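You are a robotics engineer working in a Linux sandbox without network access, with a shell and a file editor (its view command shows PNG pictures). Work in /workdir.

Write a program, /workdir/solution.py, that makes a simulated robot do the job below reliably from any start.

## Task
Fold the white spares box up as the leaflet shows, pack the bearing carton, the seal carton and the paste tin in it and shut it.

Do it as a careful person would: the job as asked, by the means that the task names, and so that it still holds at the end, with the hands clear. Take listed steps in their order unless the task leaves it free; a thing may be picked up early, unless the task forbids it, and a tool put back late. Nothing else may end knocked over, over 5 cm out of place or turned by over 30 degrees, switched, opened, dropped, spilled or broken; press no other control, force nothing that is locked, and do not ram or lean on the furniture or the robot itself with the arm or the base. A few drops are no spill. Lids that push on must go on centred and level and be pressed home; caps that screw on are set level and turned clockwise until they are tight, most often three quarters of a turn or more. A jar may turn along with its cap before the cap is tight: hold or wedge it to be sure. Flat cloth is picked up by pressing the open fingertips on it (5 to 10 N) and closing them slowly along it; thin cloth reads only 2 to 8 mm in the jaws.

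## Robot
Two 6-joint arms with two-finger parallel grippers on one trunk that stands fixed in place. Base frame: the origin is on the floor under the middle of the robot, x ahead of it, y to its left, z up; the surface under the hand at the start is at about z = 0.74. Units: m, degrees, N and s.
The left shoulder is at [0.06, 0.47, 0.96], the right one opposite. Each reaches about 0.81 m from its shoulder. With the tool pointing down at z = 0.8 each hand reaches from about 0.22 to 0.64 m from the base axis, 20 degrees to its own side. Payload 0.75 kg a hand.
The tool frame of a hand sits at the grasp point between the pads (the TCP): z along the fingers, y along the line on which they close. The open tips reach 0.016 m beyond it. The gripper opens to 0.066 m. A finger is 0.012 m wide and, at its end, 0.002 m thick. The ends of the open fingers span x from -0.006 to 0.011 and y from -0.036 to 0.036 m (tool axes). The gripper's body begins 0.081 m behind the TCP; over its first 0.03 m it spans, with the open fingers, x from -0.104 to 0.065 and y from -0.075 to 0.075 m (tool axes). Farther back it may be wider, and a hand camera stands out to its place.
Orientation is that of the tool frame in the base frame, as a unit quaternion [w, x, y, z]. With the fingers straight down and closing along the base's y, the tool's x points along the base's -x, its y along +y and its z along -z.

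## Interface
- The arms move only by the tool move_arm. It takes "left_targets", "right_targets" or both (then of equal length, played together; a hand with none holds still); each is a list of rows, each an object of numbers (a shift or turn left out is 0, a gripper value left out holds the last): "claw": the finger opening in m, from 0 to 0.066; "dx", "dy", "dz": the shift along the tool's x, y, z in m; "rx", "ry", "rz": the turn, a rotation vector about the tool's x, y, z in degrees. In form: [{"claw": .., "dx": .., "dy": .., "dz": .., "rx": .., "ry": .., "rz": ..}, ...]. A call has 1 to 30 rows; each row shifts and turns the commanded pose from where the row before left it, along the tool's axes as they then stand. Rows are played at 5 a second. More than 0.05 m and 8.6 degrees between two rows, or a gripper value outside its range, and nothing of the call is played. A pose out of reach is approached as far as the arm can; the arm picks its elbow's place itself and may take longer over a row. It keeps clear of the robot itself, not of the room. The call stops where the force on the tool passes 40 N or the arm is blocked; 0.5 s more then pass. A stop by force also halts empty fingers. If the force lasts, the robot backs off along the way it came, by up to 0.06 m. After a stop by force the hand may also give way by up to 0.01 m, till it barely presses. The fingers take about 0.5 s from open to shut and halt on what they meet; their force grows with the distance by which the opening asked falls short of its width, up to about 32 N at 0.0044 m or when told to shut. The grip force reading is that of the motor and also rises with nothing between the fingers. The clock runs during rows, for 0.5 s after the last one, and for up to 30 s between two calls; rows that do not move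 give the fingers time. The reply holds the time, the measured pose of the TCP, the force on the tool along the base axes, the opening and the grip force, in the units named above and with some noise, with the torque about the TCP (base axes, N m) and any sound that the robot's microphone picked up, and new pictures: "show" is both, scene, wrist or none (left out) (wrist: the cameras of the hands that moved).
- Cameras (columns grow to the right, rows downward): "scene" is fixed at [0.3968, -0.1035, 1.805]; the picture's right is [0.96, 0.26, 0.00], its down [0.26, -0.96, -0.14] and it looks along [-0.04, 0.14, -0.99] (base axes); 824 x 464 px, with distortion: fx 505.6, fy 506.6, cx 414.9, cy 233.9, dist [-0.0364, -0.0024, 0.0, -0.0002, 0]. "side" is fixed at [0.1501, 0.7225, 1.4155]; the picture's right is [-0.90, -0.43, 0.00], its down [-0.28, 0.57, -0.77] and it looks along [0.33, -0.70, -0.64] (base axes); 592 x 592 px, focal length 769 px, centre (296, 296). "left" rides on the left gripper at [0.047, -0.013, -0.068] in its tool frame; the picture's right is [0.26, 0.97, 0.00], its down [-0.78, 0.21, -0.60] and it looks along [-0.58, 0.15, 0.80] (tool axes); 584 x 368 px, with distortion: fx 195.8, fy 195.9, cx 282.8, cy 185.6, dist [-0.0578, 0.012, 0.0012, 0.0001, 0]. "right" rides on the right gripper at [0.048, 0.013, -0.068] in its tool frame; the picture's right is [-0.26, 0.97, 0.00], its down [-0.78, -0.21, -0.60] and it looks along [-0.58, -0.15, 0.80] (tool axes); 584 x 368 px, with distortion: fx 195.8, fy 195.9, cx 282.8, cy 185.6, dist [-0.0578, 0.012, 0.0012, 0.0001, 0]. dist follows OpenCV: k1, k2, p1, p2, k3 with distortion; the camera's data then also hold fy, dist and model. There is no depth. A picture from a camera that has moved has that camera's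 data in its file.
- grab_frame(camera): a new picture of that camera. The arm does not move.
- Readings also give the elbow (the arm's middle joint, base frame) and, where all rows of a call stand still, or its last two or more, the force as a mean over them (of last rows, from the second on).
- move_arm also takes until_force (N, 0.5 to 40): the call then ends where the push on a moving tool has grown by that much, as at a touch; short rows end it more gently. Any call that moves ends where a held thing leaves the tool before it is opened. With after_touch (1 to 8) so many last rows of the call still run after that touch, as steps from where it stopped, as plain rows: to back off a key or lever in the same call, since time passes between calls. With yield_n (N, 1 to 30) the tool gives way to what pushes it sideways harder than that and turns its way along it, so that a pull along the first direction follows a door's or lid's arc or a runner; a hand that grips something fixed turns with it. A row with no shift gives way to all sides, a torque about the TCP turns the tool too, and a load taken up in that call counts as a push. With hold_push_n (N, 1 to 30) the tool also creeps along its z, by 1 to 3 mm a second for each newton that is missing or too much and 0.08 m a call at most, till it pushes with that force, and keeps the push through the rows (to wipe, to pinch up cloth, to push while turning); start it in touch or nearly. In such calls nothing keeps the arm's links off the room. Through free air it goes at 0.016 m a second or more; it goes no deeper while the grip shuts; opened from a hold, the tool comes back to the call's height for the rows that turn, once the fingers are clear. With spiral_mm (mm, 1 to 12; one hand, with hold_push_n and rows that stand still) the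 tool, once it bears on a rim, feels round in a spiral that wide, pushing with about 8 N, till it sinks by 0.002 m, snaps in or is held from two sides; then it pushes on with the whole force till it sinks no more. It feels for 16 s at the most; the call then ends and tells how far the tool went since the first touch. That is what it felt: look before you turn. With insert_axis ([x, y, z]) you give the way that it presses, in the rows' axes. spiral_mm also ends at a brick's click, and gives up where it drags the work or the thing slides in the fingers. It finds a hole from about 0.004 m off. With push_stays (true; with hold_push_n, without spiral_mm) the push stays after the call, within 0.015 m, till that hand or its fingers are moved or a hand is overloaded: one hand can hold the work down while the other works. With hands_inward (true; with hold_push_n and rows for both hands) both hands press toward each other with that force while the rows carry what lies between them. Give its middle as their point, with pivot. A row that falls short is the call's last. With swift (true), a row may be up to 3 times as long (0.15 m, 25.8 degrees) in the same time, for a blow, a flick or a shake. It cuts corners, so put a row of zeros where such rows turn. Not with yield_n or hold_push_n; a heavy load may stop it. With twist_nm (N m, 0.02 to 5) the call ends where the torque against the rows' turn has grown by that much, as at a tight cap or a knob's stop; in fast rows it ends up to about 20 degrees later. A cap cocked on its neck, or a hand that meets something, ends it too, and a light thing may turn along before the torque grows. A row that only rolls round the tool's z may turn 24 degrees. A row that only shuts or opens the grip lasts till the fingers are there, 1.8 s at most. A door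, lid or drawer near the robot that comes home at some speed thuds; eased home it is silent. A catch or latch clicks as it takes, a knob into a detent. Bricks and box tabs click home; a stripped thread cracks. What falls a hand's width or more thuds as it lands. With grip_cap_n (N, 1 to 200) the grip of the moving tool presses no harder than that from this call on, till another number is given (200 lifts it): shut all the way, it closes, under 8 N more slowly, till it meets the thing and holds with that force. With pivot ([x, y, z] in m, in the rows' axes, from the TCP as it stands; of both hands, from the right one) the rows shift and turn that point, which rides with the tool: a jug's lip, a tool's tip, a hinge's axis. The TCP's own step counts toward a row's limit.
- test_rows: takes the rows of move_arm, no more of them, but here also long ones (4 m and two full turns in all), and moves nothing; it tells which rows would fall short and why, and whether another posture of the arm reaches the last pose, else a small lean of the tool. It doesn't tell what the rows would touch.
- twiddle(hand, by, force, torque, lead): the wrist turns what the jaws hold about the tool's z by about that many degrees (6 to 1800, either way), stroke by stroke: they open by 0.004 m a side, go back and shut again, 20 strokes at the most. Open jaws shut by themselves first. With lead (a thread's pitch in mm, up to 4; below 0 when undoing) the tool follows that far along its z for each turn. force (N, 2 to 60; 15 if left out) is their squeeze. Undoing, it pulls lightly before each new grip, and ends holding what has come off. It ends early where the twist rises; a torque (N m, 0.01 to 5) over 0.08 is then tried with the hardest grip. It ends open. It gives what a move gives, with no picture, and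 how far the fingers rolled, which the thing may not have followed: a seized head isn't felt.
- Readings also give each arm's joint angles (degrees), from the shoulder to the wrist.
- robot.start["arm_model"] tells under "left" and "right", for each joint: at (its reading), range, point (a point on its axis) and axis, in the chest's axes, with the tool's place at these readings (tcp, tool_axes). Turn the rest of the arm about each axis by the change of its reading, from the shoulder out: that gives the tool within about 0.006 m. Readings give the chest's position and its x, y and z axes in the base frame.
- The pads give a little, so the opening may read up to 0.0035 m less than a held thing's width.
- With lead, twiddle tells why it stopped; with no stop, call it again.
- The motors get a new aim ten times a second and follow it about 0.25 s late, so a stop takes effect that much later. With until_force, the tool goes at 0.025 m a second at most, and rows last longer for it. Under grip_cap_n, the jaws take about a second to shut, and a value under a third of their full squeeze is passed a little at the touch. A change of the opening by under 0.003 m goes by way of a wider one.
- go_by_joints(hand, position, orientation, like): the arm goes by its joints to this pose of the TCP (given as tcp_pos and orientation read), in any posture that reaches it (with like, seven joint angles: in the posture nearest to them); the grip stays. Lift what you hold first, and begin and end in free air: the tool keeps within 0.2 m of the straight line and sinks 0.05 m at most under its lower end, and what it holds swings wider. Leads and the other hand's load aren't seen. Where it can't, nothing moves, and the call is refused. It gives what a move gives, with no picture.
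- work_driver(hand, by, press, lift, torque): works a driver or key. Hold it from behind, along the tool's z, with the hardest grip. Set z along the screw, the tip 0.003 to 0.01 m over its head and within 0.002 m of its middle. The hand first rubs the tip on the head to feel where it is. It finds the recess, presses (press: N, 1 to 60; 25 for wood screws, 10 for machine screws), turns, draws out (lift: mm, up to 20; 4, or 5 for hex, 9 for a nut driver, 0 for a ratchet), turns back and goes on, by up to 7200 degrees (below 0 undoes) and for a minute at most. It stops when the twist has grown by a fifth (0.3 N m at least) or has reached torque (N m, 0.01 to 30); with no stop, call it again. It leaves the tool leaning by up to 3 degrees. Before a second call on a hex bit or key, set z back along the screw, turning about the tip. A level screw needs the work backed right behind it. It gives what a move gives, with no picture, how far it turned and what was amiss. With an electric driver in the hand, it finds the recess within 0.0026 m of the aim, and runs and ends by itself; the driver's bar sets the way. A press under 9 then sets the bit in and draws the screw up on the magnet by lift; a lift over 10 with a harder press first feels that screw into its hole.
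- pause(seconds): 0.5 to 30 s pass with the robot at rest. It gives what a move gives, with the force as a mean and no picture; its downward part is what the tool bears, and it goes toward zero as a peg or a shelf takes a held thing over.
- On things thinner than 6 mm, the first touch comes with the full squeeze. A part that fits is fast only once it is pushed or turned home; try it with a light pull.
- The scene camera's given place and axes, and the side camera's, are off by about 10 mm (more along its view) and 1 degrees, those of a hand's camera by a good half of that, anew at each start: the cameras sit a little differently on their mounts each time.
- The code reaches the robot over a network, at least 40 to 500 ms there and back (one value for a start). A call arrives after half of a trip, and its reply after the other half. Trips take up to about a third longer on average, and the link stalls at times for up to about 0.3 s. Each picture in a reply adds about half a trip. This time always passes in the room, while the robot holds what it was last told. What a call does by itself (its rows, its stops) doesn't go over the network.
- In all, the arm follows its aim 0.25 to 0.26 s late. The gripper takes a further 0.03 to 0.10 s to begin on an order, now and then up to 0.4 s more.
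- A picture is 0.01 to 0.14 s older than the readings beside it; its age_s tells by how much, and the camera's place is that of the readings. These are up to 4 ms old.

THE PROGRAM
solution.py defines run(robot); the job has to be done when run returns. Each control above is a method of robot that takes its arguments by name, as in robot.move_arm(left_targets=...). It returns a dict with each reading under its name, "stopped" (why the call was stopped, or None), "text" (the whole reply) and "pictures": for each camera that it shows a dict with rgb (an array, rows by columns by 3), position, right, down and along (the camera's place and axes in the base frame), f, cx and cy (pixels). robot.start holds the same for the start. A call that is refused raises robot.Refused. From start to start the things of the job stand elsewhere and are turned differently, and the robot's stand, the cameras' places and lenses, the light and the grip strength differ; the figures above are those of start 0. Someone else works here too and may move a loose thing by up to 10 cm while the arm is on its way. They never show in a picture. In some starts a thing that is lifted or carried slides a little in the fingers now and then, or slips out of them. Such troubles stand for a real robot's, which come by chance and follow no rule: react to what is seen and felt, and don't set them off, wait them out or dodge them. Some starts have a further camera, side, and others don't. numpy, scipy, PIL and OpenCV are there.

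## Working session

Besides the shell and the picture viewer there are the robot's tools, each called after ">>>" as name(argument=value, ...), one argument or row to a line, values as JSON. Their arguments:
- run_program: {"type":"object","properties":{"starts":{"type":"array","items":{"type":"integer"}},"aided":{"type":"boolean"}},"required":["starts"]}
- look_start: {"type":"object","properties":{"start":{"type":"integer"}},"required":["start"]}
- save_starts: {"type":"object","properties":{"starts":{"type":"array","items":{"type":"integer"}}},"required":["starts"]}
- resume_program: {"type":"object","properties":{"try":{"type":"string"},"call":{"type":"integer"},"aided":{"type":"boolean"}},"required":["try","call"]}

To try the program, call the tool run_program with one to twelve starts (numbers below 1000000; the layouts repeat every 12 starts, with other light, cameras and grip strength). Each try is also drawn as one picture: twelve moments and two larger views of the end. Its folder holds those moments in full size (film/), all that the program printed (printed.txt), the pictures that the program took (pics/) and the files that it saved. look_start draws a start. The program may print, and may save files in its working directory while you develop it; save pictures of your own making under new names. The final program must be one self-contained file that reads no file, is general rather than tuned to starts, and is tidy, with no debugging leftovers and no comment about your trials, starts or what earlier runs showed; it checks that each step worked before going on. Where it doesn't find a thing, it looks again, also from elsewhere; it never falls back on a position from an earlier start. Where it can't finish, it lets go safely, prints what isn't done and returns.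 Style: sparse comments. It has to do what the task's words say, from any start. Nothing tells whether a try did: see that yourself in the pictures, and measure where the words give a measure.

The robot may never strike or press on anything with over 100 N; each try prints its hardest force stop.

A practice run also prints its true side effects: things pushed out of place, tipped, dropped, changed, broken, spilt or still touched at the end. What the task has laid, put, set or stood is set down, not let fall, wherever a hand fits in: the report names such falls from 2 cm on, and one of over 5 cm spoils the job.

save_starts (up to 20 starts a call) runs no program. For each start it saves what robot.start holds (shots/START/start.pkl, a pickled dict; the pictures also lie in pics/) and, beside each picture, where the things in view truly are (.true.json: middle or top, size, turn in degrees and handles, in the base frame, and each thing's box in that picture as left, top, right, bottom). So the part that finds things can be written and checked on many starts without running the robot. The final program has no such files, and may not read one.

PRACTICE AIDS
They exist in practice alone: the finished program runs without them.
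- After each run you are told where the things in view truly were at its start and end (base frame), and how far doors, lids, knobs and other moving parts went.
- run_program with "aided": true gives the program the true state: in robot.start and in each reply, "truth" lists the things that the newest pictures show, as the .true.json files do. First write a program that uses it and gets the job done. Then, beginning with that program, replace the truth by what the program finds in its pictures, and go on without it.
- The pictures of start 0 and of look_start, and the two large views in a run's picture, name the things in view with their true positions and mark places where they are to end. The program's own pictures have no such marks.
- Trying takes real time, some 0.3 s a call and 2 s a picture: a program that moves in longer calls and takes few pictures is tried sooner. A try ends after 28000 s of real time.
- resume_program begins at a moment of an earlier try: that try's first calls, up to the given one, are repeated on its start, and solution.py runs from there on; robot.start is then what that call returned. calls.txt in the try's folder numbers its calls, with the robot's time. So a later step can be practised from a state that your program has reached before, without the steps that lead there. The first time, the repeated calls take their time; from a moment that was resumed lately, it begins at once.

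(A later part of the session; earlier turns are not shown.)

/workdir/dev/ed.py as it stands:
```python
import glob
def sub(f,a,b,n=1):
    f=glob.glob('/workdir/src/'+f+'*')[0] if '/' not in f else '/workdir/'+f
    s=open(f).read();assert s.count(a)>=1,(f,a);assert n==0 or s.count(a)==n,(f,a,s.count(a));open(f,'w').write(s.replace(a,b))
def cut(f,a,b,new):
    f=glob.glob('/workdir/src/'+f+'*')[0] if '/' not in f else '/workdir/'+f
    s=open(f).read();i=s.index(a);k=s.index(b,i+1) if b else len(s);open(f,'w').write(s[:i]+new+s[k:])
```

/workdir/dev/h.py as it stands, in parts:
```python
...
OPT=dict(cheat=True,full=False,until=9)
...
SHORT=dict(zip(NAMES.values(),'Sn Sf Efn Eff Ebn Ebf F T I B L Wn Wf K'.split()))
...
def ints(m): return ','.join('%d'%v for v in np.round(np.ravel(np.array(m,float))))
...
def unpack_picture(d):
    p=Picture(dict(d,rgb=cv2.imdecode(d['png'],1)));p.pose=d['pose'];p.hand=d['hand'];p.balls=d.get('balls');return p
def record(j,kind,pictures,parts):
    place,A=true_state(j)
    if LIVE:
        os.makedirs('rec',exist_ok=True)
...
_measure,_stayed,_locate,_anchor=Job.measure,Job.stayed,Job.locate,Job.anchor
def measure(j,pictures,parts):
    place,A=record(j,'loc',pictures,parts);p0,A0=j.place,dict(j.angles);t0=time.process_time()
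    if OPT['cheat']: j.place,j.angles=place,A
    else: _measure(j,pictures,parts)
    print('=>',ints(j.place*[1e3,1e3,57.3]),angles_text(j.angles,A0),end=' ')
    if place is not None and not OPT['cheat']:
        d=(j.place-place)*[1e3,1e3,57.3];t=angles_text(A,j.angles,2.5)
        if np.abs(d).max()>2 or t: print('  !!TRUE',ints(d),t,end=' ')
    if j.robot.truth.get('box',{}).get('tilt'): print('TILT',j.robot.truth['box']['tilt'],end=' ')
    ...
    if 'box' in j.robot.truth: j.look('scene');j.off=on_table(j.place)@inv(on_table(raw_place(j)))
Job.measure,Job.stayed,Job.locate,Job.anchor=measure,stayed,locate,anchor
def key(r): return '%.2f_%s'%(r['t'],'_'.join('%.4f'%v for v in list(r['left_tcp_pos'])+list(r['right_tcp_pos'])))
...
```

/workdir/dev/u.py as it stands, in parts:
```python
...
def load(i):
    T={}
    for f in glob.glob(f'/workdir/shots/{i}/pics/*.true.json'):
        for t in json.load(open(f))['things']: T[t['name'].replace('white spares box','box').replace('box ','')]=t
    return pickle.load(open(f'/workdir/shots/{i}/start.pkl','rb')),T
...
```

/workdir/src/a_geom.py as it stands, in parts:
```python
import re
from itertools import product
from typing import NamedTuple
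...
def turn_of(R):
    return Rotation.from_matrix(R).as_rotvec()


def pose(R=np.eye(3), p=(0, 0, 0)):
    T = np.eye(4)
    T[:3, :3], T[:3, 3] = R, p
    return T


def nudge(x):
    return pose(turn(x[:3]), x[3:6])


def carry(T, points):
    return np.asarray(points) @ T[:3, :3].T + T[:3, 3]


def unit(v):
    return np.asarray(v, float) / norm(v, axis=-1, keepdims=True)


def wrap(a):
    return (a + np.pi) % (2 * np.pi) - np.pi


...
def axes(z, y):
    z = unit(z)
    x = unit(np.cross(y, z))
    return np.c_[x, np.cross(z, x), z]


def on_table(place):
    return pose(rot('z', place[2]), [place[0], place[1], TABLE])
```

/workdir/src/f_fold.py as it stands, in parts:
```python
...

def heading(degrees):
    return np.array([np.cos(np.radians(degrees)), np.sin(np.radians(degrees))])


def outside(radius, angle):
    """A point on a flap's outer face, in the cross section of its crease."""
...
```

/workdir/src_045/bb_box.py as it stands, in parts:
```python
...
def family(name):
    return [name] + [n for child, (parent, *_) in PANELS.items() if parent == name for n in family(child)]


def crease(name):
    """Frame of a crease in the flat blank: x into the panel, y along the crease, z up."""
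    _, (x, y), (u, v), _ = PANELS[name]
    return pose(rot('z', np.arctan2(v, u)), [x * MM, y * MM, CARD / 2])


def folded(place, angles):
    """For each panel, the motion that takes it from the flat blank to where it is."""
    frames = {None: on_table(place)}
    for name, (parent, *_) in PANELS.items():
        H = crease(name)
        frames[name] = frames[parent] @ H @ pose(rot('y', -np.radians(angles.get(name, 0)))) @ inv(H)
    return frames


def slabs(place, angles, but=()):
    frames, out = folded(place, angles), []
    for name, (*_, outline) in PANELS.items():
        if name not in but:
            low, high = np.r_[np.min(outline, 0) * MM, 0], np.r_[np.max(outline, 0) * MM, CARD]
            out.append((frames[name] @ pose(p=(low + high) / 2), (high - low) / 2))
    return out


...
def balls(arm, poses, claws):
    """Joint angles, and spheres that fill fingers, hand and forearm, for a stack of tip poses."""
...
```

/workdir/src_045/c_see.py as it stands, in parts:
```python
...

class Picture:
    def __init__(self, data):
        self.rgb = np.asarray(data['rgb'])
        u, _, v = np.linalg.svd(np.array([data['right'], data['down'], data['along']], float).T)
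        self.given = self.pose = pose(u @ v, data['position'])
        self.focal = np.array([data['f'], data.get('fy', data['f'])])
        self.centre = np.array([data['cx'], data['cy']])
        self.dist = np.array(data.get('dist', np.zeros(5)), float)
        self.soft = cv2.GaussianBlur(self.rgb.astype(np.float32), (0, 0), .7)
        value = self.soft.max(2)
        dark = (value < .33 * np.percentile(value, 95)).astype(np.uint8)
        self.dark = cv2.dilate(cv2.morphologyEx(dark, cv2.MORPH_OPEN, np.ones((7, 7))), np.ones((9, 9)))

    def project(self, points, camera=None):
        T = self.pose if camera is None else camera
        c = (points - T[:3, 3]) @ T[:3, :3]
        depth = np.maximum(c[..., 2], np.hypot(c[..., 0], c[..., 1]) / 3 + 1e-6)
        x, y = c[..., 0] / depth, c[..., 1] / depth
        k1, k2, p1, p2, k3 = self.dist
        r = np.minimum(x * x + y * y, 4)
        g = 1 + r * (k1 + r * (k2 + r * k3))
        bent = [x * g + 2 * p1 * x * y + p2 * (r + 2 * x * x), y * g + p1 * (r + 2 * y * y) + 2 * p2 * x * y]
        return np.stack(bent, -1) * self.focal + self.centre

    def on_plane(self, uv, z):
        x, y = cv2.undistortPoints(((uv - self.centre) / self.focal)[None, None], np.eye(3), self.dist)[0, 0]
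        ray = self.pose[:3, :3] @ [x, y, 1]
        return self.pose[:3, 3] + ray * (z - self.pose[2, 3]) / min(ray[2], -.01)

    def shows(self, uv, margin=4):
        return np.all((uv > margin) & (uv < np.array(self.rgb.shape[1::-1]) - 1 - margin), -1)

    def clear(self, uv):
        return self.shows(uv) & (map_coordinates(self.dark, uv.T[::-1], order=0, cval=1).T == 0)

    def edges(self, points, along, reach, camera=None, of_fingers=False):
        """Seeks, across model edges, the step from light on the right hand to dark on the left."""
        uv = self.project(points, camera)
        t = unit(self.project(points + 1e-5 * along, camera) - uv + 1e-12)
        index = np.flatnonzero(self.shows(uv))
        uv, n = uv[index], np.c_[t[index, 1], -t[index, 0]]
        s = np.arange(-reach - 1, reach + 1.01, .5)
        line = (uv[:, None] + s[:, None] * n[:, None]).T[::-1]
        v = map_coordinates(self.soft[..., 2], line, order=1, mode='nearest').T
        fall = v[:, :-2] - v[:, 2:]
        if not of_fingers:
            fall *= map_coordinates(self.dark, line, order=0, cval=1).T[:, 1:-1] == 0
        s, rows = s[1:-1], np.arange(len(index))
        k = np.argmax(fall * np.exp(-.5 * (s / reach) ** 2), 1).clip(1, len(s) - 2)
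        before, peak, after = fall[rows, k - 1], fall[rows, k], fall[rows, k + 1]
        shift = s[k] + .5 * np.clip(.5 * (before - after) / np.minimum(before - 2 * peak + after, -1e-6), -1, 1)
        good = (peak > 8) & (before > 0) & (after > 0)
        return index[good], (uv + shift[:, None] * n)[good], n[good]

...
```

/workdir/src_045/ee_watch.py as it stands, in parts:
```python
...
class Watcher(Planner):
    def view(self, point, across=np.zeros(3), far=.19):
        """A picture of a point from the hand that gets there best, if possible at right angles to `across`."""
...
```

>>> resume_program(
  try="045_start14",
  call=458,
  aided=true,
)

```text
start 14: the program crashed; ended at 948 s after 0 calls; force stops 1, the hardest at 40 N; side effects: none; picture: runs/046_start14/film.png
truly, at the start (base frame, m): white spares box middle [0.374, -0.029, 0.741], turned -174.0 degrees; bearing carton middle [0.389, 0.273, 0.749], turned 165.0 degrees; white spares box inside top [0.374, -0.031, 0.743], turned -174.0 degrees; seal carton middle [0.638, 0.282, 0.749], turned 22.0 degrees; paste tin middle [0.286, 0.217, 0.749], turned -175.0 degrees; white spares box right side middle [0.262, -0.04, 0.741], turned to 0.0 degrees (shut 90.0, open 0.0); white spares box right back ear middle [0.273, -0.147, 0.741], turned to 0.0 degrees (shut 90.0, open 0.0); white spares box right front ear middle [0.252, 0.067, 0.741], turned to -0.0 degrees (shut 90.0, open 0.0); white spares box back wall middle [0.385, -0.136, 0.741], turned to -0.0 degrees (shut 90.0, open 0.0); white spares box front wall middle [0.363, 0.077, 0.741], turned to -0.0 degrees (shut 90.0, open 0.0); white spares box wall top middle [0.36, 0.106, 0.741], turned to -0.0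 degrees (shut 90.0, open 0.0); white spares box inner wall middle [0.358, 0.135, 0.741], turned to -0.0 degrees (shut 90.0, open 0.0); white spares box left side middle [0.485, -0.018, 0.741], turned to 0.0 degrees (shut 90.0, open 0.0); white spares box right lid wing middle [0.294, -0.251, 0.741], turned to 0.0 degrees (shut 90.0, open 0.0); white spares box lid middle [0.395, -0.238, 0.741], turned to 0.0 degrees (shut 90.0, open 0.0); white spares box left back ear middle [0.496, -0.124, 0.741], turned to 0.0 degrees (shut 90.0, open 0.0)
truly, at the end (base frame, m): white spares box middle [0.406, -0.026, 0.742], turned -177.0 degrees; bearing carton middle [0.389, 0.273, 0.749], turned 165.0 degrees; white spares box inside top [0.406, -0.028, 0.743], turned -177.0 degrees; seal carton middle [0.638, 0.282, 0.749], turned 22.0 degrees; paste tin middle [0.286, 0.217, 0.749], turned -175.0 degrees; push cap middle [0.35, -0.555, 0.746], turned -90.0 degrees; push cap middle [0.44, -0.555, 0.746], turned -90.0 degrees; white spares box lid flap middle [0.422, -0.333, 0.742], turned to 0.1 degrees (shut 90.0, open 0.0); axle nut middle [0.395, -0.615, 0.747], turned -90.0 degrees; bumper roller middle [0.305, -0.63, 0.749], turned -90.0 degrees; white spares box right lid wing middle [0.316, -0.244, 0.742], turned to 0.1 degrees (shut 90.0, open 0.0); white spares box lid middle [0.417, -0.235, 0.741], turned to 0.0 degrees (shut 90.0, open 0.0); sealed bearing middle [0.395, -0.69, 0.744], turned -90.0 degrees; drive wheel middle [0.51, -0.65, 0.761], turned -90.0 degrees; axle spacer middle [0.305, -0.705, 0.744], turned -90.0 degrees; white spares box left lid wing middle [0.519, -0.234, 0.742], turned to 0.5 degrees (shut 90.0, open 0.0)
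truly, parts that move: white spares box right side turns from 90 (shut) to 0 (open) degrees: 0 at the start, 0 to 161.5 on the way, 88.2 at the end; white spares box right back ear turns from 90 (shut) to 0 (open) degrees: 0 at the start, -78.9 to 165.7 on the way, 90.6 at the end; white spares box right front ear turns from 90 (shut) to 0 (open) degrees: -0 at the start, -78.9 to 165.3 on the way, 90.3 at the end; white spares box back wall turns from 90 (shut) to 0 (open) degrees: -0 at the start, -1.4 to 2 on the way, -0 at the end; white spares box front wall turns from 90 (shut) to 0 (open) degrees: -0 at the start, -5.4 to 1.3 on the way, 0.2 at the end; white spares box wall top turns from 90 (shut) to 0 (open) degrees: -0 at the start, -0.4 to 14.6 on the way, 0.8 at the end; white spares box inner wall turns from 90 (shut) to 0 (open) degrees: -0 at the start, -0 to 24.7 on the way, 6 at the end; white spares box left side turns from 90 (shut) to 0 (open) degrees: 0 at the start, 0 to 161 on the way, 87.2 at the end
Traceback (most recent call last):
  File "solution.py", line 3, in run
    def run(robot): h.main(robot,cheat=True,full=True)
                    ~~~~~~^^^^^^^^^^^^^^^^^^^^^^^^^^^^
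  File "/workdir/dev/h.py", line 110, in main
    OPT.update(opt);j=begin(robot);t0=time.time()
                      ~~~~~^^^^^^^
  File "/workdir/dev/h.py", line 105, in begin
    f=dict(l.split() for l in open('/workdir/dev/index.txt'))[key(robot.start)]
      ~~~~~~~~~~~~~~~~~~~~~~~~~~~~~~~~~~~~~~~~~~~~~~~~~~~~~~~^^^^^^^^^^^^^^^^^^
KeyError: '947.90_0.3363_0.4450_1.0316_0.3373_-0.4462_1.0326'
```

```bash
cd /workdir; grep "045_start14/ck/04[45]" dev/index.txt; sed -n '455,460p' runs/045_start14/calls.txt
```

```text
919.00_0.3367_0.4457_1.0311_0.3369_-0.4458_1.0325 /workdir/runs/045_start14/ck/0441.ck
947.70_0.3362_0.4450_1.0314_0.3369_-0.4461_1.0325 /workdir/runs/045_start14/ck/0458.ck
455 942.6 s grab_frame
456 946.8 s move_arm
457 947.7 s go_by_joints
458 947.9 s grab_frame
459 954.9 s move_arm
460 956.8 s move_arm
```

```bash
cd /workdir && dev/py - <<'EOF'
from ed import *
sub('dev/h.py',"        f=dict(l.split() for l in open('/workdir/dev/index.txt'))[key(robot.start)]\n","""        num=lambda k:np.array(k.split('_'),float)*[.003,1,1,1,1,1,1];me='_'+os.getcwd().split('_')[-1]+'/'
        f=min((norm(num(k)-num(key(robot.start))),f) for k,f in map(str.split,open('/workdir/dev/index.txt')) if me in f and OPT.get('run','') in f)[1]
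""")
EOF
```

```text
(no output)
```

>>> resume_program(
  try="045_start14",
  call=458,
  aided=true,
)

```text
start 14: the program ran to its end; ended at 2130 s after 638 calls; force stops 0; side effects: none; picture: runs/047_start14/film.png
truly, at the start (base frame, m): white spares box middle [0.374, -0.029, 0.741], turned -174.0 degrees; bearing carton middle [0.389, 0.273, 0.749], turned 165.0 degrees; white spares box inside top [0.374, -0.031, 0.743], turned -174.0 degrees; seal carton middle [0.638, 0.282, 0.749], turned 22.0 degrees; paste tin middle [0.286, 0.217, 0.749], turned -175.0 degrees; white spares box right side middle [0.262, -0.04, 0.741], turned to 0.0 degrees (shut 90.0, open 0.0); white spares box right back ear middle [0.273, -0.147, 0.741], turned to 0.0 degrees (shut 90.0, open 0.0); white spares box right front ear middle [0.252, 0.067, 0.741], turned to -0.0 degrees (shut 90.0, open 0.0); white spares box back wall middle [0.385, -0.136, 0.741], turned to -0.0 degrees (shut 90.0, open 0.0); white spares box front wall middle [0.363, 0.077, 0.741], turned to -0.0 degrees (shut 90.0, open 0.0); white spares box wall top middle [0.36, 0.106, 0.741], turned to -0.0 degrees (shut 90.0, open 0.0); white spares box inner wall middle [0.358, 0.135, 0.741], turned to -0.0 degrees (shut 90.0, open 0.0); white spares box left side middle [0.485, -0.018, 0.741], turned to 0.0 degrees (shut 90.0, open 0.0); white spares box right lid wing middle [0.294, -0.251, 0.741], turned to 0.0 degrees (shut 90.0, open 0.0); white spares box lid middle [0.395, -0.238, 0.741], turned to 0.0 degrees (shut 90.0, open 0.0); white spares box left back ear middle [0.496, -0.124, 0.741], turned to 0.0 degrees (shut 90.0, open 0.0)
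truly, at the end (base frame, m): white spares box middle [0.406, 0.01, 0.741], turned -179.0 degrees; push cap middle [0.35, -0.555, 0.746], turned -90.0 degrees; push cap middle [0.44, -0.555, 0.746], turned -90.0 degrees; axle nut middle [0.395, -0.615, 0.747], turned -90.0 degrees; bumper roller middle [0.305, -0.63, 0.749], turned -90.0 degrees; sealed bearing middle [0.395, -0.69, 0.744], turned -90.0 degrees; drive wheel middle [0.51, -0.65, 0.761], turned -90.0 degrees; axle spacer middle [0.305, -0.705, 0.744], turned -90.0 degrees; white spares box wall top middle [0.405, 0.088, 0.793], turned to 87.1 degrees (shut 90.0, open 0.0); white spares box front wall middle [0.405, 0.091, 0.767], turned to 89.4 degrees (shut 90.0, open 0.0); small idler gear middle [0.315, -0.795, 0.746], turned -90.0 degrees
truly, parts that move: white spares box right side turns from 90 (shut) to 0 (open) degrees: 0 at the start, 0 to 89.9 on the way, 89.6 at the end; white spares box right back ear turns from 90 (shut) to 0 (open) degrees: 0 at the start, 0 to 90.6 on the way, 89.4 at the end; white spares box right front ear turns from 90 (shut) to 0 (open) degrees: -0 at the start, -0 to 90.3 on the way, 89.6 at the end; white spares box back wall turns from 90 (shut) to 0 (open) degrees: -0 at the start, -0.8 to 90.5 on the way, 87.5 at the end; white spares box front wall turns from 90 (shut) to 0 (open) degrees: -0 at the start, -0 to 90.6 on the way, 89.4 at the end; white spares box wall top turns from 90 (shut) to 0 (open) degrees: -0 at the start, -0 to 89.8 on the way, 87.1 at the end; white spares box inner wall turns from 90 (shut) to 0 (open) degrees: -0 at the start, -0 to 134.9 on the way, 92 at the end; white spares box left side turns from 90 (shut) to 0 (open) degrees: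 0 at the start, 0 to 89.8 on the way, 89.5 at the end
DONE n=1096 t=2129 real=968 cpu=40 Sn90 Sf90 Efn90 Eff90 Ebn89 Ebf89 F89 T87 I92 B88 L93 Wn95 Wf92 K87
```

```bash
cd /workdir && dev/l | cut -c1-900
```

```text
== /workdir/runs/047_start14
resumed /workdir/runs/045_start14/ck/0458.ck
## fold_front t=0 
458 front L -35,0,1 15,-30,46,30,0 -70,35,0,-90: F10 T12 I45 o0 e5,1,6 F5 | F73 T0 I21 b4,-5,-3 o0 e2,0,1 F12 | F90 T14 I48 b4,-5,-3 o45 e0,-3,2 F14 | Sf89 T22 I135 b4,-5,-3 o30 e-4,-5,0 F9 | T54 I123 b3,-3,-2 o10 e-5,-6,-6 F4 | 
479 top R 75: Sf90 F90 T60 I119 b7,3,-1 o9 e-4,1,-9 F6 |  b7,3,-1 o0 e-1,1,2 F6 |  b7,3,-1 o0 e-1,1,1 F12 | T66 I114 b7,3,-1 o0 e-1,1,1 F18 | T79 I101 b7,3,-1 o0 e-1,0,-1 F22 | 
   [496] heard: click, click
 b7,3,-1 o0 e-1,0,-1 F27 | T84 I97 b6,2,-1 o30 e-3,2,-9 F2 | T90 I91 b6,2,-1 o0 e-2,0,-2 F34 | => 411,-27,2 Sn90 Sf90 T89 I90 (ck 514) 
## fold_lid t=1037 
514 wing+ R 10,-10,-1 8 33,47,43: 1 o51 e2,1,0 F25 | 11 o50 e-1,0,0 F24 | 22 o50 e-2,0,0 F24 | 31 o47 e-1,0,0 F23 | 37 o41 e0,-1,0 F22 | => 405,-25,0 Wf15 (ck 536) 
536 wing+ R 10,-10,-1 23 47,41,95: 15 o62 e3,1,0 F21 | 33 o60 e0,-1,0 F24 | 53 o56 e0,0,1 F24 | 73 o50 e0,0,2 F21 | 93 o42 e1,1,2 F23 | => 400,-27,-1 Wf50 (ck 557) 
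557 wing+ R 10,-10,-1 34 47,26,131: 58 o56 e0,-1,-1 F25 | 81 o47 e-2,-1,-1 F22 | 100 o39 e-1,0,-1 F21 | 112 o35 e-1,0,0 F18 | 123 o31 e0,0,-1 F24 | 135 o22 e1,0,1 F24 | => 395,-26,-1 Wf74 (ck 578) 
578 wing+ R 10,-10,-1 44 40,7,172: 77 o52 e1,-1,0 F23 | 86 o51 e1,0,0 F23 | 93 o51 e2,0,0 F23 | 103 o47 e2,0,0 F21 | 116 o41 e1,0,-1 F21 | 166 o9 e5,1,2 F24 | => 389,-24,-3 Wf93 (ck 599) 
599 slide R 0,0,-1 425,-30,8:  o2 e0,0,0 F10 | => 423,-29,7  (ck 614) 
614 wing- R -10,0,-1 8 33,47,43: 0 o46 e-2,-1,1 F20 | 10 o46 e0,0,0 F27 | 19 o46 e2,1,0 F27 | 28 o45 e4,1,-1 F30 | 9 o41 e5,1,-1 F28 | => 429,-29,7  (ck 637) 
637 wing- R -10,0,1 21 47,46,85: 9 o55 e-3,-1,1 F26 | 24 o54 e0,0,0 F28 | 40 o52 e2,0,-1 F28 | 56 o49 e4,1,0 F32 | 72 o46 e4,2,1 F36 | => 435,-28,7 Wn34 (ck 658) 
658 wing- R -10,0,1 30 40,25,124: 34 o56 e-4,-2,1 F28 | 51 o53 e0,-1,0 F27 | 75 o43 e3,0,0 F29 | 95 o35 e4,1,-1 F32 | 107 o31 e6,1,-1 F28 | 117 o20 e4,1,-1 F29 | => 448,-25,7 Wn63 (ck 679) 
679 wing- R -10,0,1 42 26,9,172: 66 o56 e-1,0,0 F27 | 78 o51 e1,0,0 F28 | 86 o49 e2,1,-1 F25 | 90 o48 e2,0,-1 F28 | 98 o45 e4,1,-1 F24 | 163 o14 e3,2,1 F33 | => 458,-24,7  (ck 700) 
700 slide R 0,0,1 425,-30,8:  o2 e1,-1,-1 F16 | => 425,-31,8  (ck 715) 
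715 wing- R -10,0,1 44 26,9,172: 90 o52 e-2,-1,0 F26 | 90 o51 e0,0,0 F27 | 90 o51 e1,0,-1 F28 | 90 o50 e2,1,-1 F31 | 96 o47 e5,1,-1 F22 | 163 o14 e2,2,1 F32 | => 439,-26,10 Wn95 (ck 736) 
736 slide R 0,0,1 415,-20,1:  o2 e-1,0,-1 F14 | => 414,-20,1  (ck 752) 
752 tuck R 0,0,-1 8 33,47,43: 1 o49 e-1,-2,0 F21 | 11 o49 e0,-2,0 F25 | 22 o48 e0,-1,0 F25 | 32 o48 e1,-1,0 F30 | 41 o45 e2,0,0 F29 | => 413,-10,1 K14 (ck 774) 
774 tuck R 0,0,-1 22 47,43,91: 14 o61 e-1,-6,1 F22 | 32 o56 e0,-4,0 F28 | 49 o53 e1,-2,0 F30 | 66 o49 e3,-1,1 F32 | 87 o44 e4,2,2 F29 | 
   [785] stopped in row 2 (right hand): the held thing left the tool
=> 413,-6,1 K55 (ck 796) 
796 tuck R 0,0,1 36 47,32,124: 56 o56 e-2,-2,0 F21 | 85 o44 e-1,-2,0 F27 | 97 o40 e1,1,-1 F29 | 103 o41 e2,1,0 F32 | 119 o32 e3,2,-1 F31 | => 414,-1,1 K65 (ck 817) 
817 lid R 1,46,1 0,-10,22,0,-45: L63 o2 e0,0,3 F19 | => 412,2,1  (ck 842) 
842 lid R 0,0,-1 0,5,22,-30,90: B11 L63 o0 e1,-3,-1 F11 | B6 L71 o0 e-1,1,-2 F5 | L73 o0 e2,0,-1 F6 | B22 L60 o0 e3,-2,-1 F16 | B58 L40 o0 e4,4,13 F9 | B75 b-1,4,0 o0 e4,4,15 F5 | B88 L30 b-1,4,0 o0 e3,7,17 F8 | => 411,5,1 B42 L38 K64 (ck 897) 
## pack_all t=1777 
900 paste tin 0.79 283,216,0 err -3,0,0; 
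900 paste tin L 283,216,0 412,-31,141 16: 
904 paste tin 0.48 281,216,0 err -5,0,0; 
904 TROUBLE the paste tin is not packed (the paste tin is not where it was) 0.00 ; => 411,5,1  (ck 911) 
914 paste tin 0.78 283,217,0 err -3,1,0; 
914 paste tin L 283,217,0 412,-31,141 16: 
918 paste tin 0.31 278,218,0 err -8,2,0; 
918 TROUBLE the paste tin is not packed (the paste tin is not where it was) 0.00 ; => 411,5,1  (ck 925) 
928 paste tin 0.78 283,217,0 err -3,1,0; 
928 paste tin L 283,217,0 412,-31,141 16: 
932 paste tin 0.46 281,217,0 err -5,1,0; 
932 TROUBLE the paste tin is not packed (the paste tin is not where it was) 0.00 ; => 411,5,1  (ck 939) 
942 paste tin 0.78 283,217,0 err -3,1,0; 
942 paste tin L 283,217,0 412,-31,141 16: 
946 paste tin 0.41 280,217,0 err -6,1,0; 
946 TROUBLE the paste tin is not packed (the paste tin is not where it was) 0.00 ; => 411,5,1  (ck 953) 
956 paste tin 0.79 284,216,0 err -2,0,0; 
956 paste tin L 284,216,0 412,-31,261 16: 
960 paste tin 0.69 287,217,0 err 1,1,0;  o42 e1,1,0 F7 |  o42 e0,0,1 F17 | 
976 paste tin 0.81 410,-27,0 err -1,1,0; => 411,5,1  (ck 982) 
985 seal carton 0.89 636,280,23 err -2,0,0; 
985 seal carton L 636,280,23 376,23,1 24: 
989 seal carton 0.79 636,279,23 err -2,-1,0;  o44 e1,-2,0 F15 |  o44 e-1,0,0 F5 | 
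1002 seal carton 0.76 375,23,2 err -1,-1,0; => 411,5,1  (ck 1008) 
1011 bearing carton 0.76 388,271,165 err -1,-1,0; 
1011 bearing carton L 388,271,165 447,28,1 16: 
1015 bearing carton 0.64 390,270,167 err 1,-2,2;  o33 e1,1,-1 F5 |  o33 e-1,0,0 F6 | 
1030 bearing carton 0.64 446,27,0 err -1,-1,-1; => 411,5,1  (ck 1036) 
## close t=2050 
1036 lid R -1 0,0,1: B90 o62 e0,2,-3 F8 | L46 o62 e1,2,3 F9 | B88 L72 o62 e0,0,0 F6 | L74 K70 o0 e2,1,-1 F10 | L78 K100 o0 e0,-4,1 F11 | B90 K116 o62 e2,3,1 F9 | K118 o62 e3,2,5 F22 | L92 K88 b-5,2,-1 o0 e0,-1,0 F10 |  b-5,2,-1 o62 e-3,2,-4 F21 | => 406,8,0  (ck 1096) 
DONE n=1096 t=2129 real=968 cpu=40 Sn90 Sf90 Efn90 Eff90 Ebn89 Ebf89 F89 T87 I92 B88 L93 Wn95 Wf92 K87
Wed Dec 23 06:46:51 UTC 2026
```

```bash
cd /workdir && cat > dev/ov.py <<'EOF'
"""overlay: ov.py rec... -> my/a.png"""
from h import *
def rec(name):
    f=sorted(glob.glob('/workdir/runs/%s*/rec/*%s_*.pk'%tuple(name.split('/'))))[0] if not name.endswith('.pk') else name
    r=pickle.load(open(f,'rb'));r['pictures']=[unpack_picture(p) for p in r['pictures']];return r
def draw(p,states,k=2,crop=True):
    im=cv2.resize(p.rgb[...,::-1],None,fx=k,fy=k,interpolation=cv2.INTER_CUBIC);U=[]
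    for (place,angles),col in zip(states,[(0,0,255),(0,200,0),(255,0,0)]):
        F=folded(place,angles)
        for n,(*_,o) in PANELS.items():
            o=np.c_[np.array(o)*MM,np.full(len(o),CARD)]
            for a,b in zip(o,np.roll(o,1,0)):
                uv=p.project(carry(F[n],np.linspace(a,b,int(norm(a-b)/.006)+2)));U.append(uv)
                if not os.environ.get('RAW'):
                    for u in uv: cv2.circle(im,tuple(np.int32(((u+.5)*k-.5)*8).tolist()),6,col,-1,cv2.LINE_AA,3)
    if p.hand is None and crop:
        c=np.concatenate(U);c=((c.min(0)+c.max(0))/2*k).astype(int);w,h=int(90*k),int(140*k)
        im=np.pad(im,((h,h),(w,w),(0,0)))[c[1]:c[1]+2*h,c[0]:c[0]+2*w]
    return im
def sheet(ims,cols,out='/workdir/my/a.png'):
    rows=[ims[i:i+cols] for i in range(0,len(ims),cols)]
    rows=[np.hstack([np.pad(i,((0,max(x.shape[0] for x in r)-i.shape[0]),(0,0),(0,0))) for i in r]) for r in rows]
    cv2.imwrite(out,np.vstack([np.pad(r,((0,0),(0,max(x.shape[1] for x in rows)-r.shape[1]),(0,0))) for r in rows]))
if __name__=='__main__':
    ims=[];k=float(os.environ.get('K',1.5))
    for n in sys.argv[1:]:
        r=rec(n);ims+=[draw(p,[(r['true_place'],r['true_angles'])],k*(1.31 if p.hand is None else 1)) for p in r['pictures']]
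    sheet(ims,int(os.environ.get('C',2)))
EOF
ls runs/04[57]*/rec/*loc.pk | wc -l; ls runs/04[57]*/rec/*peek.pk | wc -l; RAW=1 K=1.7 dev/py dev/ov.py 045_start12/0413 045_start12/0691
```

```text
189
181
```

View /workdir/my/a.png

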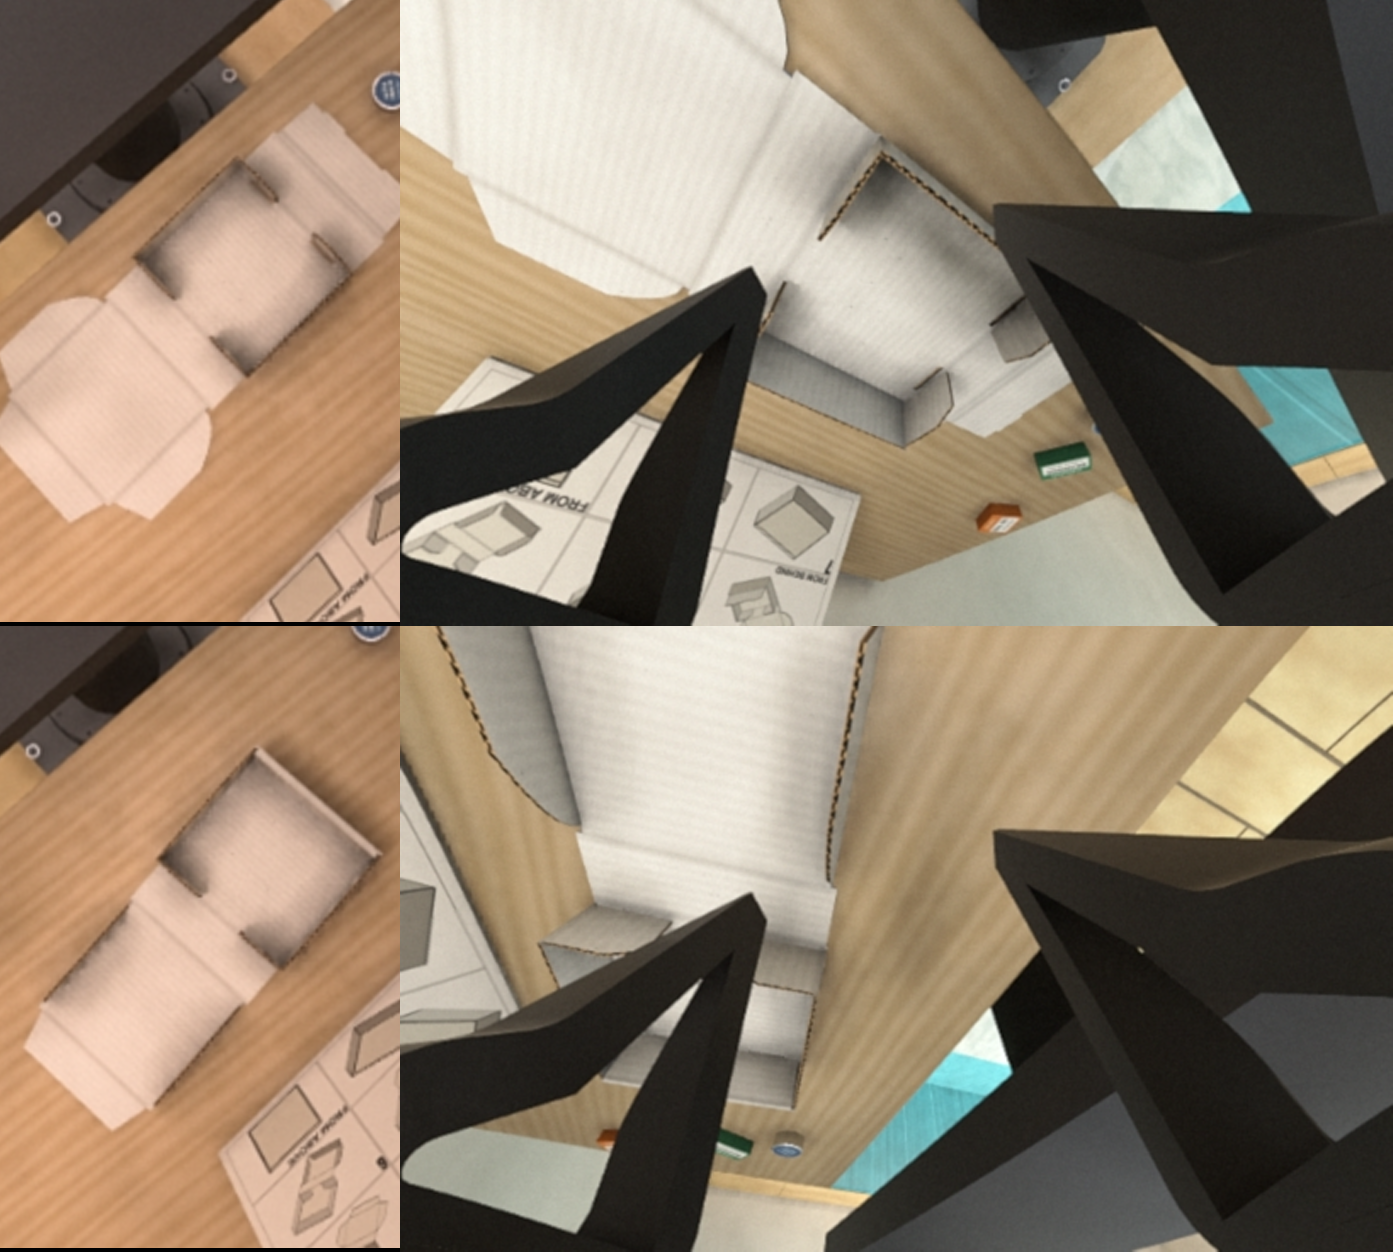

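```bash
cd /workdir && cat > src/cd_track.py <<'EOF'
# ---------------------------------------------------------------- finding the box in pictures

NAMED = list(PANELS)


def panel_map():
    drawn = np.full((660, 660), -1, np.int32)
    for k, (*_, outline) in enumerate(PANELS.values()):
        cv2.fillPoly(drawn, [np.int32((np.array(outline) + 329.5) * 8)], k, shift=3)
    return drawn


def panel_at(x, y, drawn=panel_map()):
    return drawn[tuple((v / MM + 330).clip(0, 659).astype(int) for v in (y, x))]


def seam_table():
    """Points on both faces of the flat blank's cut edges and creases."""
    seams = [(panel_at(*(p - .002 * np.cross(UP, a))[:2]), p - CARD / 2 * UP, a, True) for p, a in zip(EDGE_POINTS, EDGE_ALONG)]
    for k, name in enumerate(NAMED[1:], 1):
        H, half = crease(name), .02 if 'ear' in name else .068
        seams += [(k, H[:3, 3] + s * H[:3, 1], H[:3, 1], False) for s in np.arange(-half, half + .001, .008)]
    return np.array([seam + (face,) for seam in seams for face in (1, -1)],
                    [('panel', int), ('point', float, 3), ('along', float, 3), ('cut', bool), ('face', int)])


SEAMS = seam_table()


def dot(a, b):
    return np.einsum('...i,...i', a, b)[..., None]


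def stacked(place, angles):
    frames = folded(place, angles)
    return np.array([frames[name] for name in NAMED])


def outlines(picture, frames, names):
    """Where the picture should step from white card to a cut edge or the table, for a stack of states of the box."""
    seams = SEAMS[np.isin(SEAMS['panel'], [NAMED.index(name) for name in names])]
    T, eye, face, cut = frames[:, seams['panel']], picture.pose[:3, 3], seams['face'][:, None], seams['cut'][:, None]
    middle, along = (np.einsum('hnij,nj->hni', T[..., :3, :3], seams[key]) for key in ('point', 'along'))
    middle, normal = middle + T[..., :3, 3], T[..., :3, 2]
    far = norm(eye - middle, axis=-1, keepdims=True)
    sight, pixel, outward = (eye - middle) / far, far / picture.focal[0], np.cross(normal, along)
    across = np.cross(sight, along)
    length = norm(across, axis=-1, keepdims=True) + 1e-9
    across /= length
    strip = cut & (CARD * dot(outward, sight) / length > .6 * pixel)
    way = np.sign(np.where(strip, -face * dot(normal, across), np.where(cut, dot(outward, across), face)))
    points = middle + face * CARD / 2 * np.where(cut, normal, 1.2 * across)
    probes = points + np.where(strip, -1, 1) * way * across * (1.5 * pixel + .0005)
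    back = inv(frames)
    origin = (back[..., :3, :3] @ eye + back[..., :3, 3])[..., None]
    rays = back[..., :3, :3] @ np.swapaxes(probes - eye, 1, 2)[:, None]
    share = (CARD / 2 - origin[:, :, 2]) / (rays[:, :, 2] + 1e-12)
    own = np.arange(len(NAMED))[:, None]
    hits = (share > 0) & (panel_at(*(origin[:, :, k] + share * rays[:, :, k] for k in (0, 1))) == own)
    hidden = (hits & (own != seams['panel']) & (share < 1 - .001 / far[:, None, :, 0])).any(1)
    facing = (~cut | (face * dot(normal, sight) > 0))[..., 0]
    shown = np.where(strip[..., 0], hits.any(1) & ~hidden, facing & ~hits.any(1)) & picture.clear(picture.project(points))
    return seams['panel'], points, way * along, shown * np.minimum(1, .0013 * length / pixel)[..., 0]


def support(picture, frames, names):
    """For a stack of states: how much of these panels' outlines is found, and how much should be."""
    _, points, along, weight = outlines(picture, frames, names)
    uv, n = picture.across(points, along)
    return np.array([(weight * picture.steps(uv, n)).sum(1), weight.sum(1)])


def bent(angles, name, angle):
    """The wall top is too narrow to be seen by itself, so it is taken to bend along with the inner wall."""
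    top = np.interp(angle, [0, 113, 180], [0, 40, 88])
    return {**angles, **({'top': top, 'inner': angle - top} if name == 'inner' else {name: angle})}


def bend(angles, name):
    return angles.get(name, 0) + (angles.get('top', 0) if name == 'inner' else 0)


def seek_place(picture, place, angles, names, reach):
    """The place within reach where the box matches the fixed camera's picture best."""
    _, (points,), (along,), (weight,) = outlines(picture, stacked(place, angles)[None], names)
    pick = np.flatnonzero(weight)[::2]
    middle, (rows, columns) = points[pick].mean(0), picture.pale.shape
    half = int(reach * picture.focal[0] / norm(middle - picture.pose[:3, 3]))
    grid = np.stack(np.meshgrid(np.arange(columns), np.arange(rows)), -1)
    maps = [np.pad(cv2.blur(np.where(picture.dark, .3, picture.steps(grid, heading(a))), (3, 3)), half) for a in range(0, 360, 30)]
    best = (0,)
    for yaw in np.arange(-5 * reach, 5 * reach, .02):
        R = rot('z', yaw)
        uv, n = picture.across((points[pick] - middle) @ R.T + middle, along[pick] @ R.T)
        ways = np.round(np.degrees(np.arctan2(n[:, 1], n[:, 0])) / 30).astype(int)
        votes = sum(maps[k][v:v + 2 * half + 1, u:u + 2 * half + 1]
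                    for k, (u, v) in zip(ways, uv.round().astype(int).clip(0, [columns - 1, rows - 1])))
        _, most, _, at = cv2.minMaxLoc(votes)
        best = max(best, (most, yaw, at))
    _, yaw, at = best
    moved = picture.on_plane(picture.project(middle) + at - half, middle[2])
    return np.r_[moved[:2] + rot('z', yaw)[:2, :2] @ (place[:2] - middle[:2]), place[2] + yaw]


def seek_bends(pictures, place, angles, name, parts):
    """The best score and angles for a panel and for those of the parts that hang on it."""
    hung = [part for part in family(name)[1:] if part in parts]
    nearest = [part for part in hung if not any(part in family(other)[1:] for other in hung)]
    own = [n for n in family(name) if not any(n in family(part) for part in nearest)]
    grid = np.arange(-80 if 'ear' in name else -3, 195 if name == 'inner' else 125, .7 if 'lid' in own else 1.4)
    H = stacked(place, bent(angles, name, 0))
    if name == 'inner':
        frames = np.array([stacked(place, bent(angles, name, a)) for a in grid])
    else:
        hinge = H[NAMED.index(name)] @ crease(name)
        turns = hinge @ np.array([pose(rot('y', -a)) for a in np.radians(grid)]) @ inv(hinge)
        frames = np.where(np.isin(NAMED, family(name))[:, None, None], turns[:, None] @ H, H)
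    found, sought = sum(support(picture, frames, own) for picture in pictures)
    score = found - .35 * sought - .01 * np.abs(grid - bend(angles, name))
    peaks = np.flatnonzero(score == maximum_filter1d(score, 7))
    options = []
    for k in peaks[np.argsort(-score[peaks])][:3 if nearest else 1]:
        total, state = score[k], bent(angles, name, grid[k])
        if total > score.max() - 12:
            for part in nearest:
                more, state = seek_bends(pictures, place, state, part, parts)
                total += more
            options.append((total, state))
    return max(options, key=lambda option: option[0])


def fit_box(pictures, place, angles, names, loose, reaches):
    """Moves the box, its loose creases and the cameras a little, till the outlines lie on the pictures' edges."""
    spread = np.r_[.01, .01, .05, list(loose.values()), np.ravel([np.repeat(p.slack, 3) for p in pictures])]
    x, first = np.zeros(len(spread)), 3 + len(loose)

    def state(x):
        now = angles
        for name, change in zip(loose, x[3:]):
            now = bent(now, name, bend(angles, name) + change)
        return place + x[:3], now

    def cameras(x):
        return [p.start @ nudge(v) for p, v in zip(pictures, x[first:].reshape(-1, 6))]

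    x[first:] = np.ravel([np.r_[turn_of(D[:3, :3]), D[:3, 3]] for D in (inv(p.start) @ p.pose for p in pictures)])
    for reach in reaches:
        frames, matches, weights = stacked(*state(x)), [], []
        for picture in pictures:
            panel, (points,), (along,), (weight,) = outlines(picture, frames[None], names)
            shown = np.flatnonzero(weight)
            index, uv, n = picture.edges(points[shown], along[shown], reach, pale=True)
            index = shown[index]
            matches.append((panel[index], inv(frames)[panel[index]] @ np.c_[points[index], np.ones(len(index))][..., None], uv, n))
            weights.append(weight[index])

        def misfit(x):
            frames = stacked(*state(x))
            return np.concatenate([dot(picture.project((frames[panel] @ points)[:, :3, 0], camera) - uv, n)[:, 0]
                                   for picture, camera, (panel, points, uv, n) in zip(pictures, cameras(x), matches)])

        miss, change = misfit(x), np.zeros(len(x))
        J = np.array([misfit(x + d) - miss for d in np.diag(spread) * 1e-3]).T / 1e-3
        for scale in reach * np.array([1, .5, .3, .2, .2]):
            w = np.concatenate(weights) / (1 + ((miss + J @ change) / scale) ** 2)
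            change = -np.linalg.solve((J.T * w) @ J + np.eye(len(x)), (J.T * w) @ miss + x / spread)
        x = x + change * spread
        for picture, camera in zip(pictures, cameras(x)):
            picture.pose = camera
    return state(x)


def share_found(pictures, place, angles, names):
    found, sought = sum(support(picture, stacked(place, angles)[None], names)[:, 0] for picture in pictures)
    return found / (sought + 1), sought


def measure(pictures, place, angles, parts):
    """The box's place and angles from the fixed camera's picture and any others; the parts may have bent by any amount."""
    steady = [name for name in NAMED if not any(name in family(part) for part in parts)]
    for reach in (.035, .15):
        found, _ = fit_box(pictures[:1], seek_place(pictures[0], place, angles, steady, reach), angles, steady, {}, (3,))
        if share_found(pictures[:1], found, angles, steady)[0] > .6:
            break
    place, _ = fit_box(pictures, found, angles, steady, {}, (7, 4))
    for part in parts:
        if not any(part in family(other)[1:] for other in parts):
            _, angles = seek_bends(pictures, place, angles, part, parts)
    loose = {name: 10 if name in parts else 1.5 for name in NAMED if name != 'top' and (name in parts or abs(bend(angles, name)) > 20)}
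    return fit_box(pictures, place, angles, NAMED, loose, (3, 2, 2))


EOF
dev/py - <<'EOF'
from ed import *
sub('f_','''def heading(degrees):
    return np.array([np.cos(np.radians(degrees)), np.sin(np.radians(degrees))])


''','')
sub('a_g','def wrap(a):','''def heading(degrees):
    return np.array([np.cos(np.radians(degrees)), np.sin(np.radians(degrees))])


def wrap(a):''')
sub('c_s',"        value = self.soft.max(2)\n","        self.pale = np.log(self.soft[..., 2] + 10) - ALPHA * np.log(self.soft[..., 0] + 10)\n        value = self.soft.max(2)\n")
sub('c_s',"class Picture:","ALPHA, T0, T1 = .5, .025, .09\n\n\nclass Picture:")
cut('c_s',"    def edges(","        s = np.arange(-reach",'''    def across(self, points, along, camera=None):
        uv = self.project(points, camera)
        t = unit(self.project(points + 1e-5 * along, camera) - uv + 1e-12)
        return uv, t[..., ::-1] * [1, -1]

    def steps(self, uv, n):
        """From 0 to 1, how surely the picture turns from white to brown here."""
        white, brown = (cv2.remap(self.pale, np.float32(uv + s * n), None, cv2.INTER_LINEAR) for s in (-1, 1))
        return np.clip((white - brown - T0) / (T1 - T0), 0, 1)

    def edges(self, points, along, reach, camera=None, of_fingers=False, pale=False):
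        """Seeks, across model edges, the step from light on the right hand to dark on the left."""
        uv, n = self.across(points, along, camera)
        index = np.flatnonzero(self.shows(uv))
        uv, n = uv[index], n[index]
''')
sub('c_s',"v = map_coordinates(self.soft[..., 2], line,","v = map_coordinates(350 * self.pale if pale else self.soft[..., 2], line,")
cut('bb_','def crease(name):','def slabs(','''@cache
def crease(name):
    """Frame of a crease in the flat blank: x into the panel, y along the crease, z up."""
    _, (x, y), (u, v), _ = PANELS[name]
    return pose(rot('z', np.arctan2(v, u)), [x * MM, y * MM, CARD / 2])


@lru_cache(200)
def creased(name, angle):
    return crease(name) @ pose(rot('y', -np.radians(angle))) @ inv(crease(name))


def folded(place, angles):
    """For each panel, the motion that takes it from the flat blank to where it is."""
    frames = {None: on_table(place)}
    for name, (parent, *_) in PANELS.items():
        frames[name] = frames[parent] @ creased(name, angles.get(name, 0))
    return frames


''')
sub('a_g','from itertools','from functools import cache, lru_cache\nfrom itertools')
sub('c_s',"    def project(self",'''    def place(self, camera, slack, spheres):
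        """Tells where it was taken from, how surely, and what hides part of the view."""
        self.start, self.pose, self.slack = camera, camera, slack
        for *centre, radius in spheres:
            sight = centre - camera[:3, 3]
            if sight @ camera[:3, 2] > 1.5 * radius:
                rim = np.array([heading(a) for a in range(0, 360, 30)]) @ axes(sight, camera[:3, 1])[:, :2].T
                cv2.fillConvexPoly(self.dark, np.int32(self.project(centre + 1.15 * radius * rim)), 1)
        return self

    def project(self''')
sub('dev/h.py',"p.balls=d.get('balls');return p","""p.balls=d.get('balls')
    if p.hand is None: return p.place(p.pose,(.0005,.0005),p.balls)
    own=np.c_[balls(Arm('left'),*p.hand)[1],RADII][:FINGERS]
    return p.place(p.pose,(.006,.002),np.r_[p.balls,own])""")
sub('dev/h.py',"def measure(j,","def _m(j,");sub('dev/h.py',"Job.anchor=measure,stayed","Job.anchor=_m,stayed")
EOF
cat > dev/ev.py <<'EOF'
"""evaluate measure on records: ev.py runglob [k=v ...]"""
from ov import *
import h
from multiprocessing import Pool
for a in sys.argv[2:]: k,v=a.split('=');setattr(h,k,float(v))
def one(f):
    r=rec(f);t=time.process_time();parts=[p for p in r['parts'] if p!='top']
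    pl,A=measure(r['pictures'],r['place'],r['angles'],parts);t=time.process_time()-t
    T={**r['angles'],**r['true_angles']}
    d=(pl-r['true_place'])*[1e3,1e3,57.3];e={n:bend(A,n)-bend(T,n) for n in NAMED if n!='top'}
    return f,d,e,parts,t,{n:bend(T,n) for n in NAMED},[share_found([p],pl,A,NAMED) for p in r['pictures']],{n:share_found(r['pictures'],pl,A,[n]) for n in NAMED}
R=Pool(2).map(one,sorted(glob.glob('/workdir/runs/%s*/rec/*loc.pk'%sys.argv[1])))
pickle.dump(R,open('/tmp/ev.pk','wb'))
for f,d,e,parts,t,T,s,sp in R:
    bad=[n for n in e if abs(e[n])>(2.5 if n in parts else 5)]
    if (bad or np.abs(d*[1,1,3]).max()>3.5) and not os.environ.get('Q'): print(f[14:-7].replace('/rec',''),ints(d),' '.join('%s%s%.0f%+.0f(%.1f/%d)'%('*'*(n in parts),SHORT[n],T[n],e[n],*sp[n]) for n in bad),'s',' '.join('%.2f'%x[0] for x in s))
D=np.array([r[1] for r in R]);print(len(R),'t %.2f'%np.mean([r[4] for r in R]),'place med',np.median(D,0),'p90',np.percentile(np.abs(D),90,0),'share p5/50',[np.round(np.percentile([r[6][k][0] for r in R],[5,50]),2).tolist() for k in(0,-1)])
for n in NAMED:
    v=[r[2][n] for r in R if n in r[3]]
    if v: print('%s n%d %.1f/%.1f;'%(SHORT[n],len(v),np.median(v),np.percentile(np.abs(v),90)),end=' ')
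print()
EOF
time dev/py dev/ev.py '04[57]'
```

```text
045_start12/0176 -1,0,0 *Eff-37+46(0.7/18) *Ebf-37+42(0.7/10) s 0.99 0.90
045_start12/0272 0,0,0 *Ebn-39+49(0.7/9) s 0.90 0.93
045_start12/0504 -1,2,0 *F90+3(1.0/19) *I179+10(1.0/45) s 0.86 0.96
045_start12/0888 0,3,0 *L21-3(0.5/2) s 0.80 0.68
045_start12/0923 2,-45,1 *B30+78(0.4/23) *L32+60(0.0/0) s 0.75 0.09
045_start12/0983 -2,3,0 *B90-4(0.5/29) s 0.83 0.82
045_start14/0225 0,1,0 *Sn13-3(1.0/49) s 0.98 0.88
045_start14/0254 0,0,0 *Efn-21+9(0.7/19) *Ebn-21+23(0.9/17) s 0.98 0.94
045_start14/0514 0,0,0 *I179+10(0.8/25) s 0.71 0.62
045_start14/0534 0,0,0 F52+38(0.2/0) I143+35(0.3/1) s 0.66 0.88
045_start14/0606 0,0,0 I114+29(0.8/29) s 0.66 0.77
045_start19/0177 1,0,0 *Ebf-37+6(0.9/10) s 0.99 0.97
045_start19/0494 0,0,0 *I179-187(0.8/72) s 0.83 0.79
045_start19/0794 0,1,0 *K36-5(0.9/36) s 0.79 0.68
045_start19/0953 1,1,0 *B-0+79(0.5/5) *L21+82(0.1/25) s 0.80 0.62
045_start19/0987 1,1,-1 *B12-4(0.9/13) *L40-17(0.1/2) s 0.65 0.61
045_start19/1035 1,32,-1 F64+28(0.7/15) I117+62(0.0/10) *B14-10(0.8/9) *L37-13(0.5/4) s 0.72 0.19
045_start19/1065 1,2,0 F14+48(0.6/10) I104+12(0.2/101) *L31+5(0.4/2) K71-6(0.8/24) s 0.69 0.62
045_start19/1100 3,-1,0 *B5-3(0.9/13) *L39+4(0.5/3) s 0.73 0.64
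045_start20/0354 1,-1,0 *Ebn-36+5(0.8/20) s 0.81 0.90
045_start20/0473 0,-1,0 *Ebn-36+3(0.7/26) s 0.86 0.92
045_start20/0479 0,-1,0 *Ebn-36+3(0.6/25) s 0.84 0.92
045_start20/0485 0,-1,0 *Ebn-36+3(0.6/24) s 0.82 0.92
045_start20/0491 0,-1,0 *Ebn-36+3(0.6/24) s 0.82 0.92
045_start20/0503 0,-1,0 *Ebn-36+3(0.6/24) s 0.86 0.93
045_start23/0366 0,-1,0 *Efn-38+32(0.4/52) s 0.94 0.74
047_start14/0514 0,1,0 *I179-183(0.5/48) s 0.62 0.74
047_start14/0842 -1,2,0 *B0-3(0.9/13) *L25+4(0.6/2) s 0.65 0.75
047_start14/1096 0,-3,0 *B88+19(0.4/42) *L93-18(0.4/1) s 0.71 0.55
189 t 0.41 place med [-0.1  0.1  0.1] p90 [0.8 0.9 0.4] share p5/50 [[0.6, 0.8], [0.62, 0.84]]
F n4 0.1/2.1; I n7 -0.7/184.6; B n11 -2.2/78.0; L n11 1.9/59.9; K n11 -1.5/2.2; Sf n18 -0.5/1.6; Eff n10 0.6/6.0; Ebf n9 0.6/12.9; Wf n16 0.2/1.5; Sn n33 -0.6/1.4; Efn n12 0.8/8.2; Ebn n20 0.9/6.4; Wn n27 0.0/1.7; 
real	0m56.937s
user	1m37.381s
sys	0m2.862s
```

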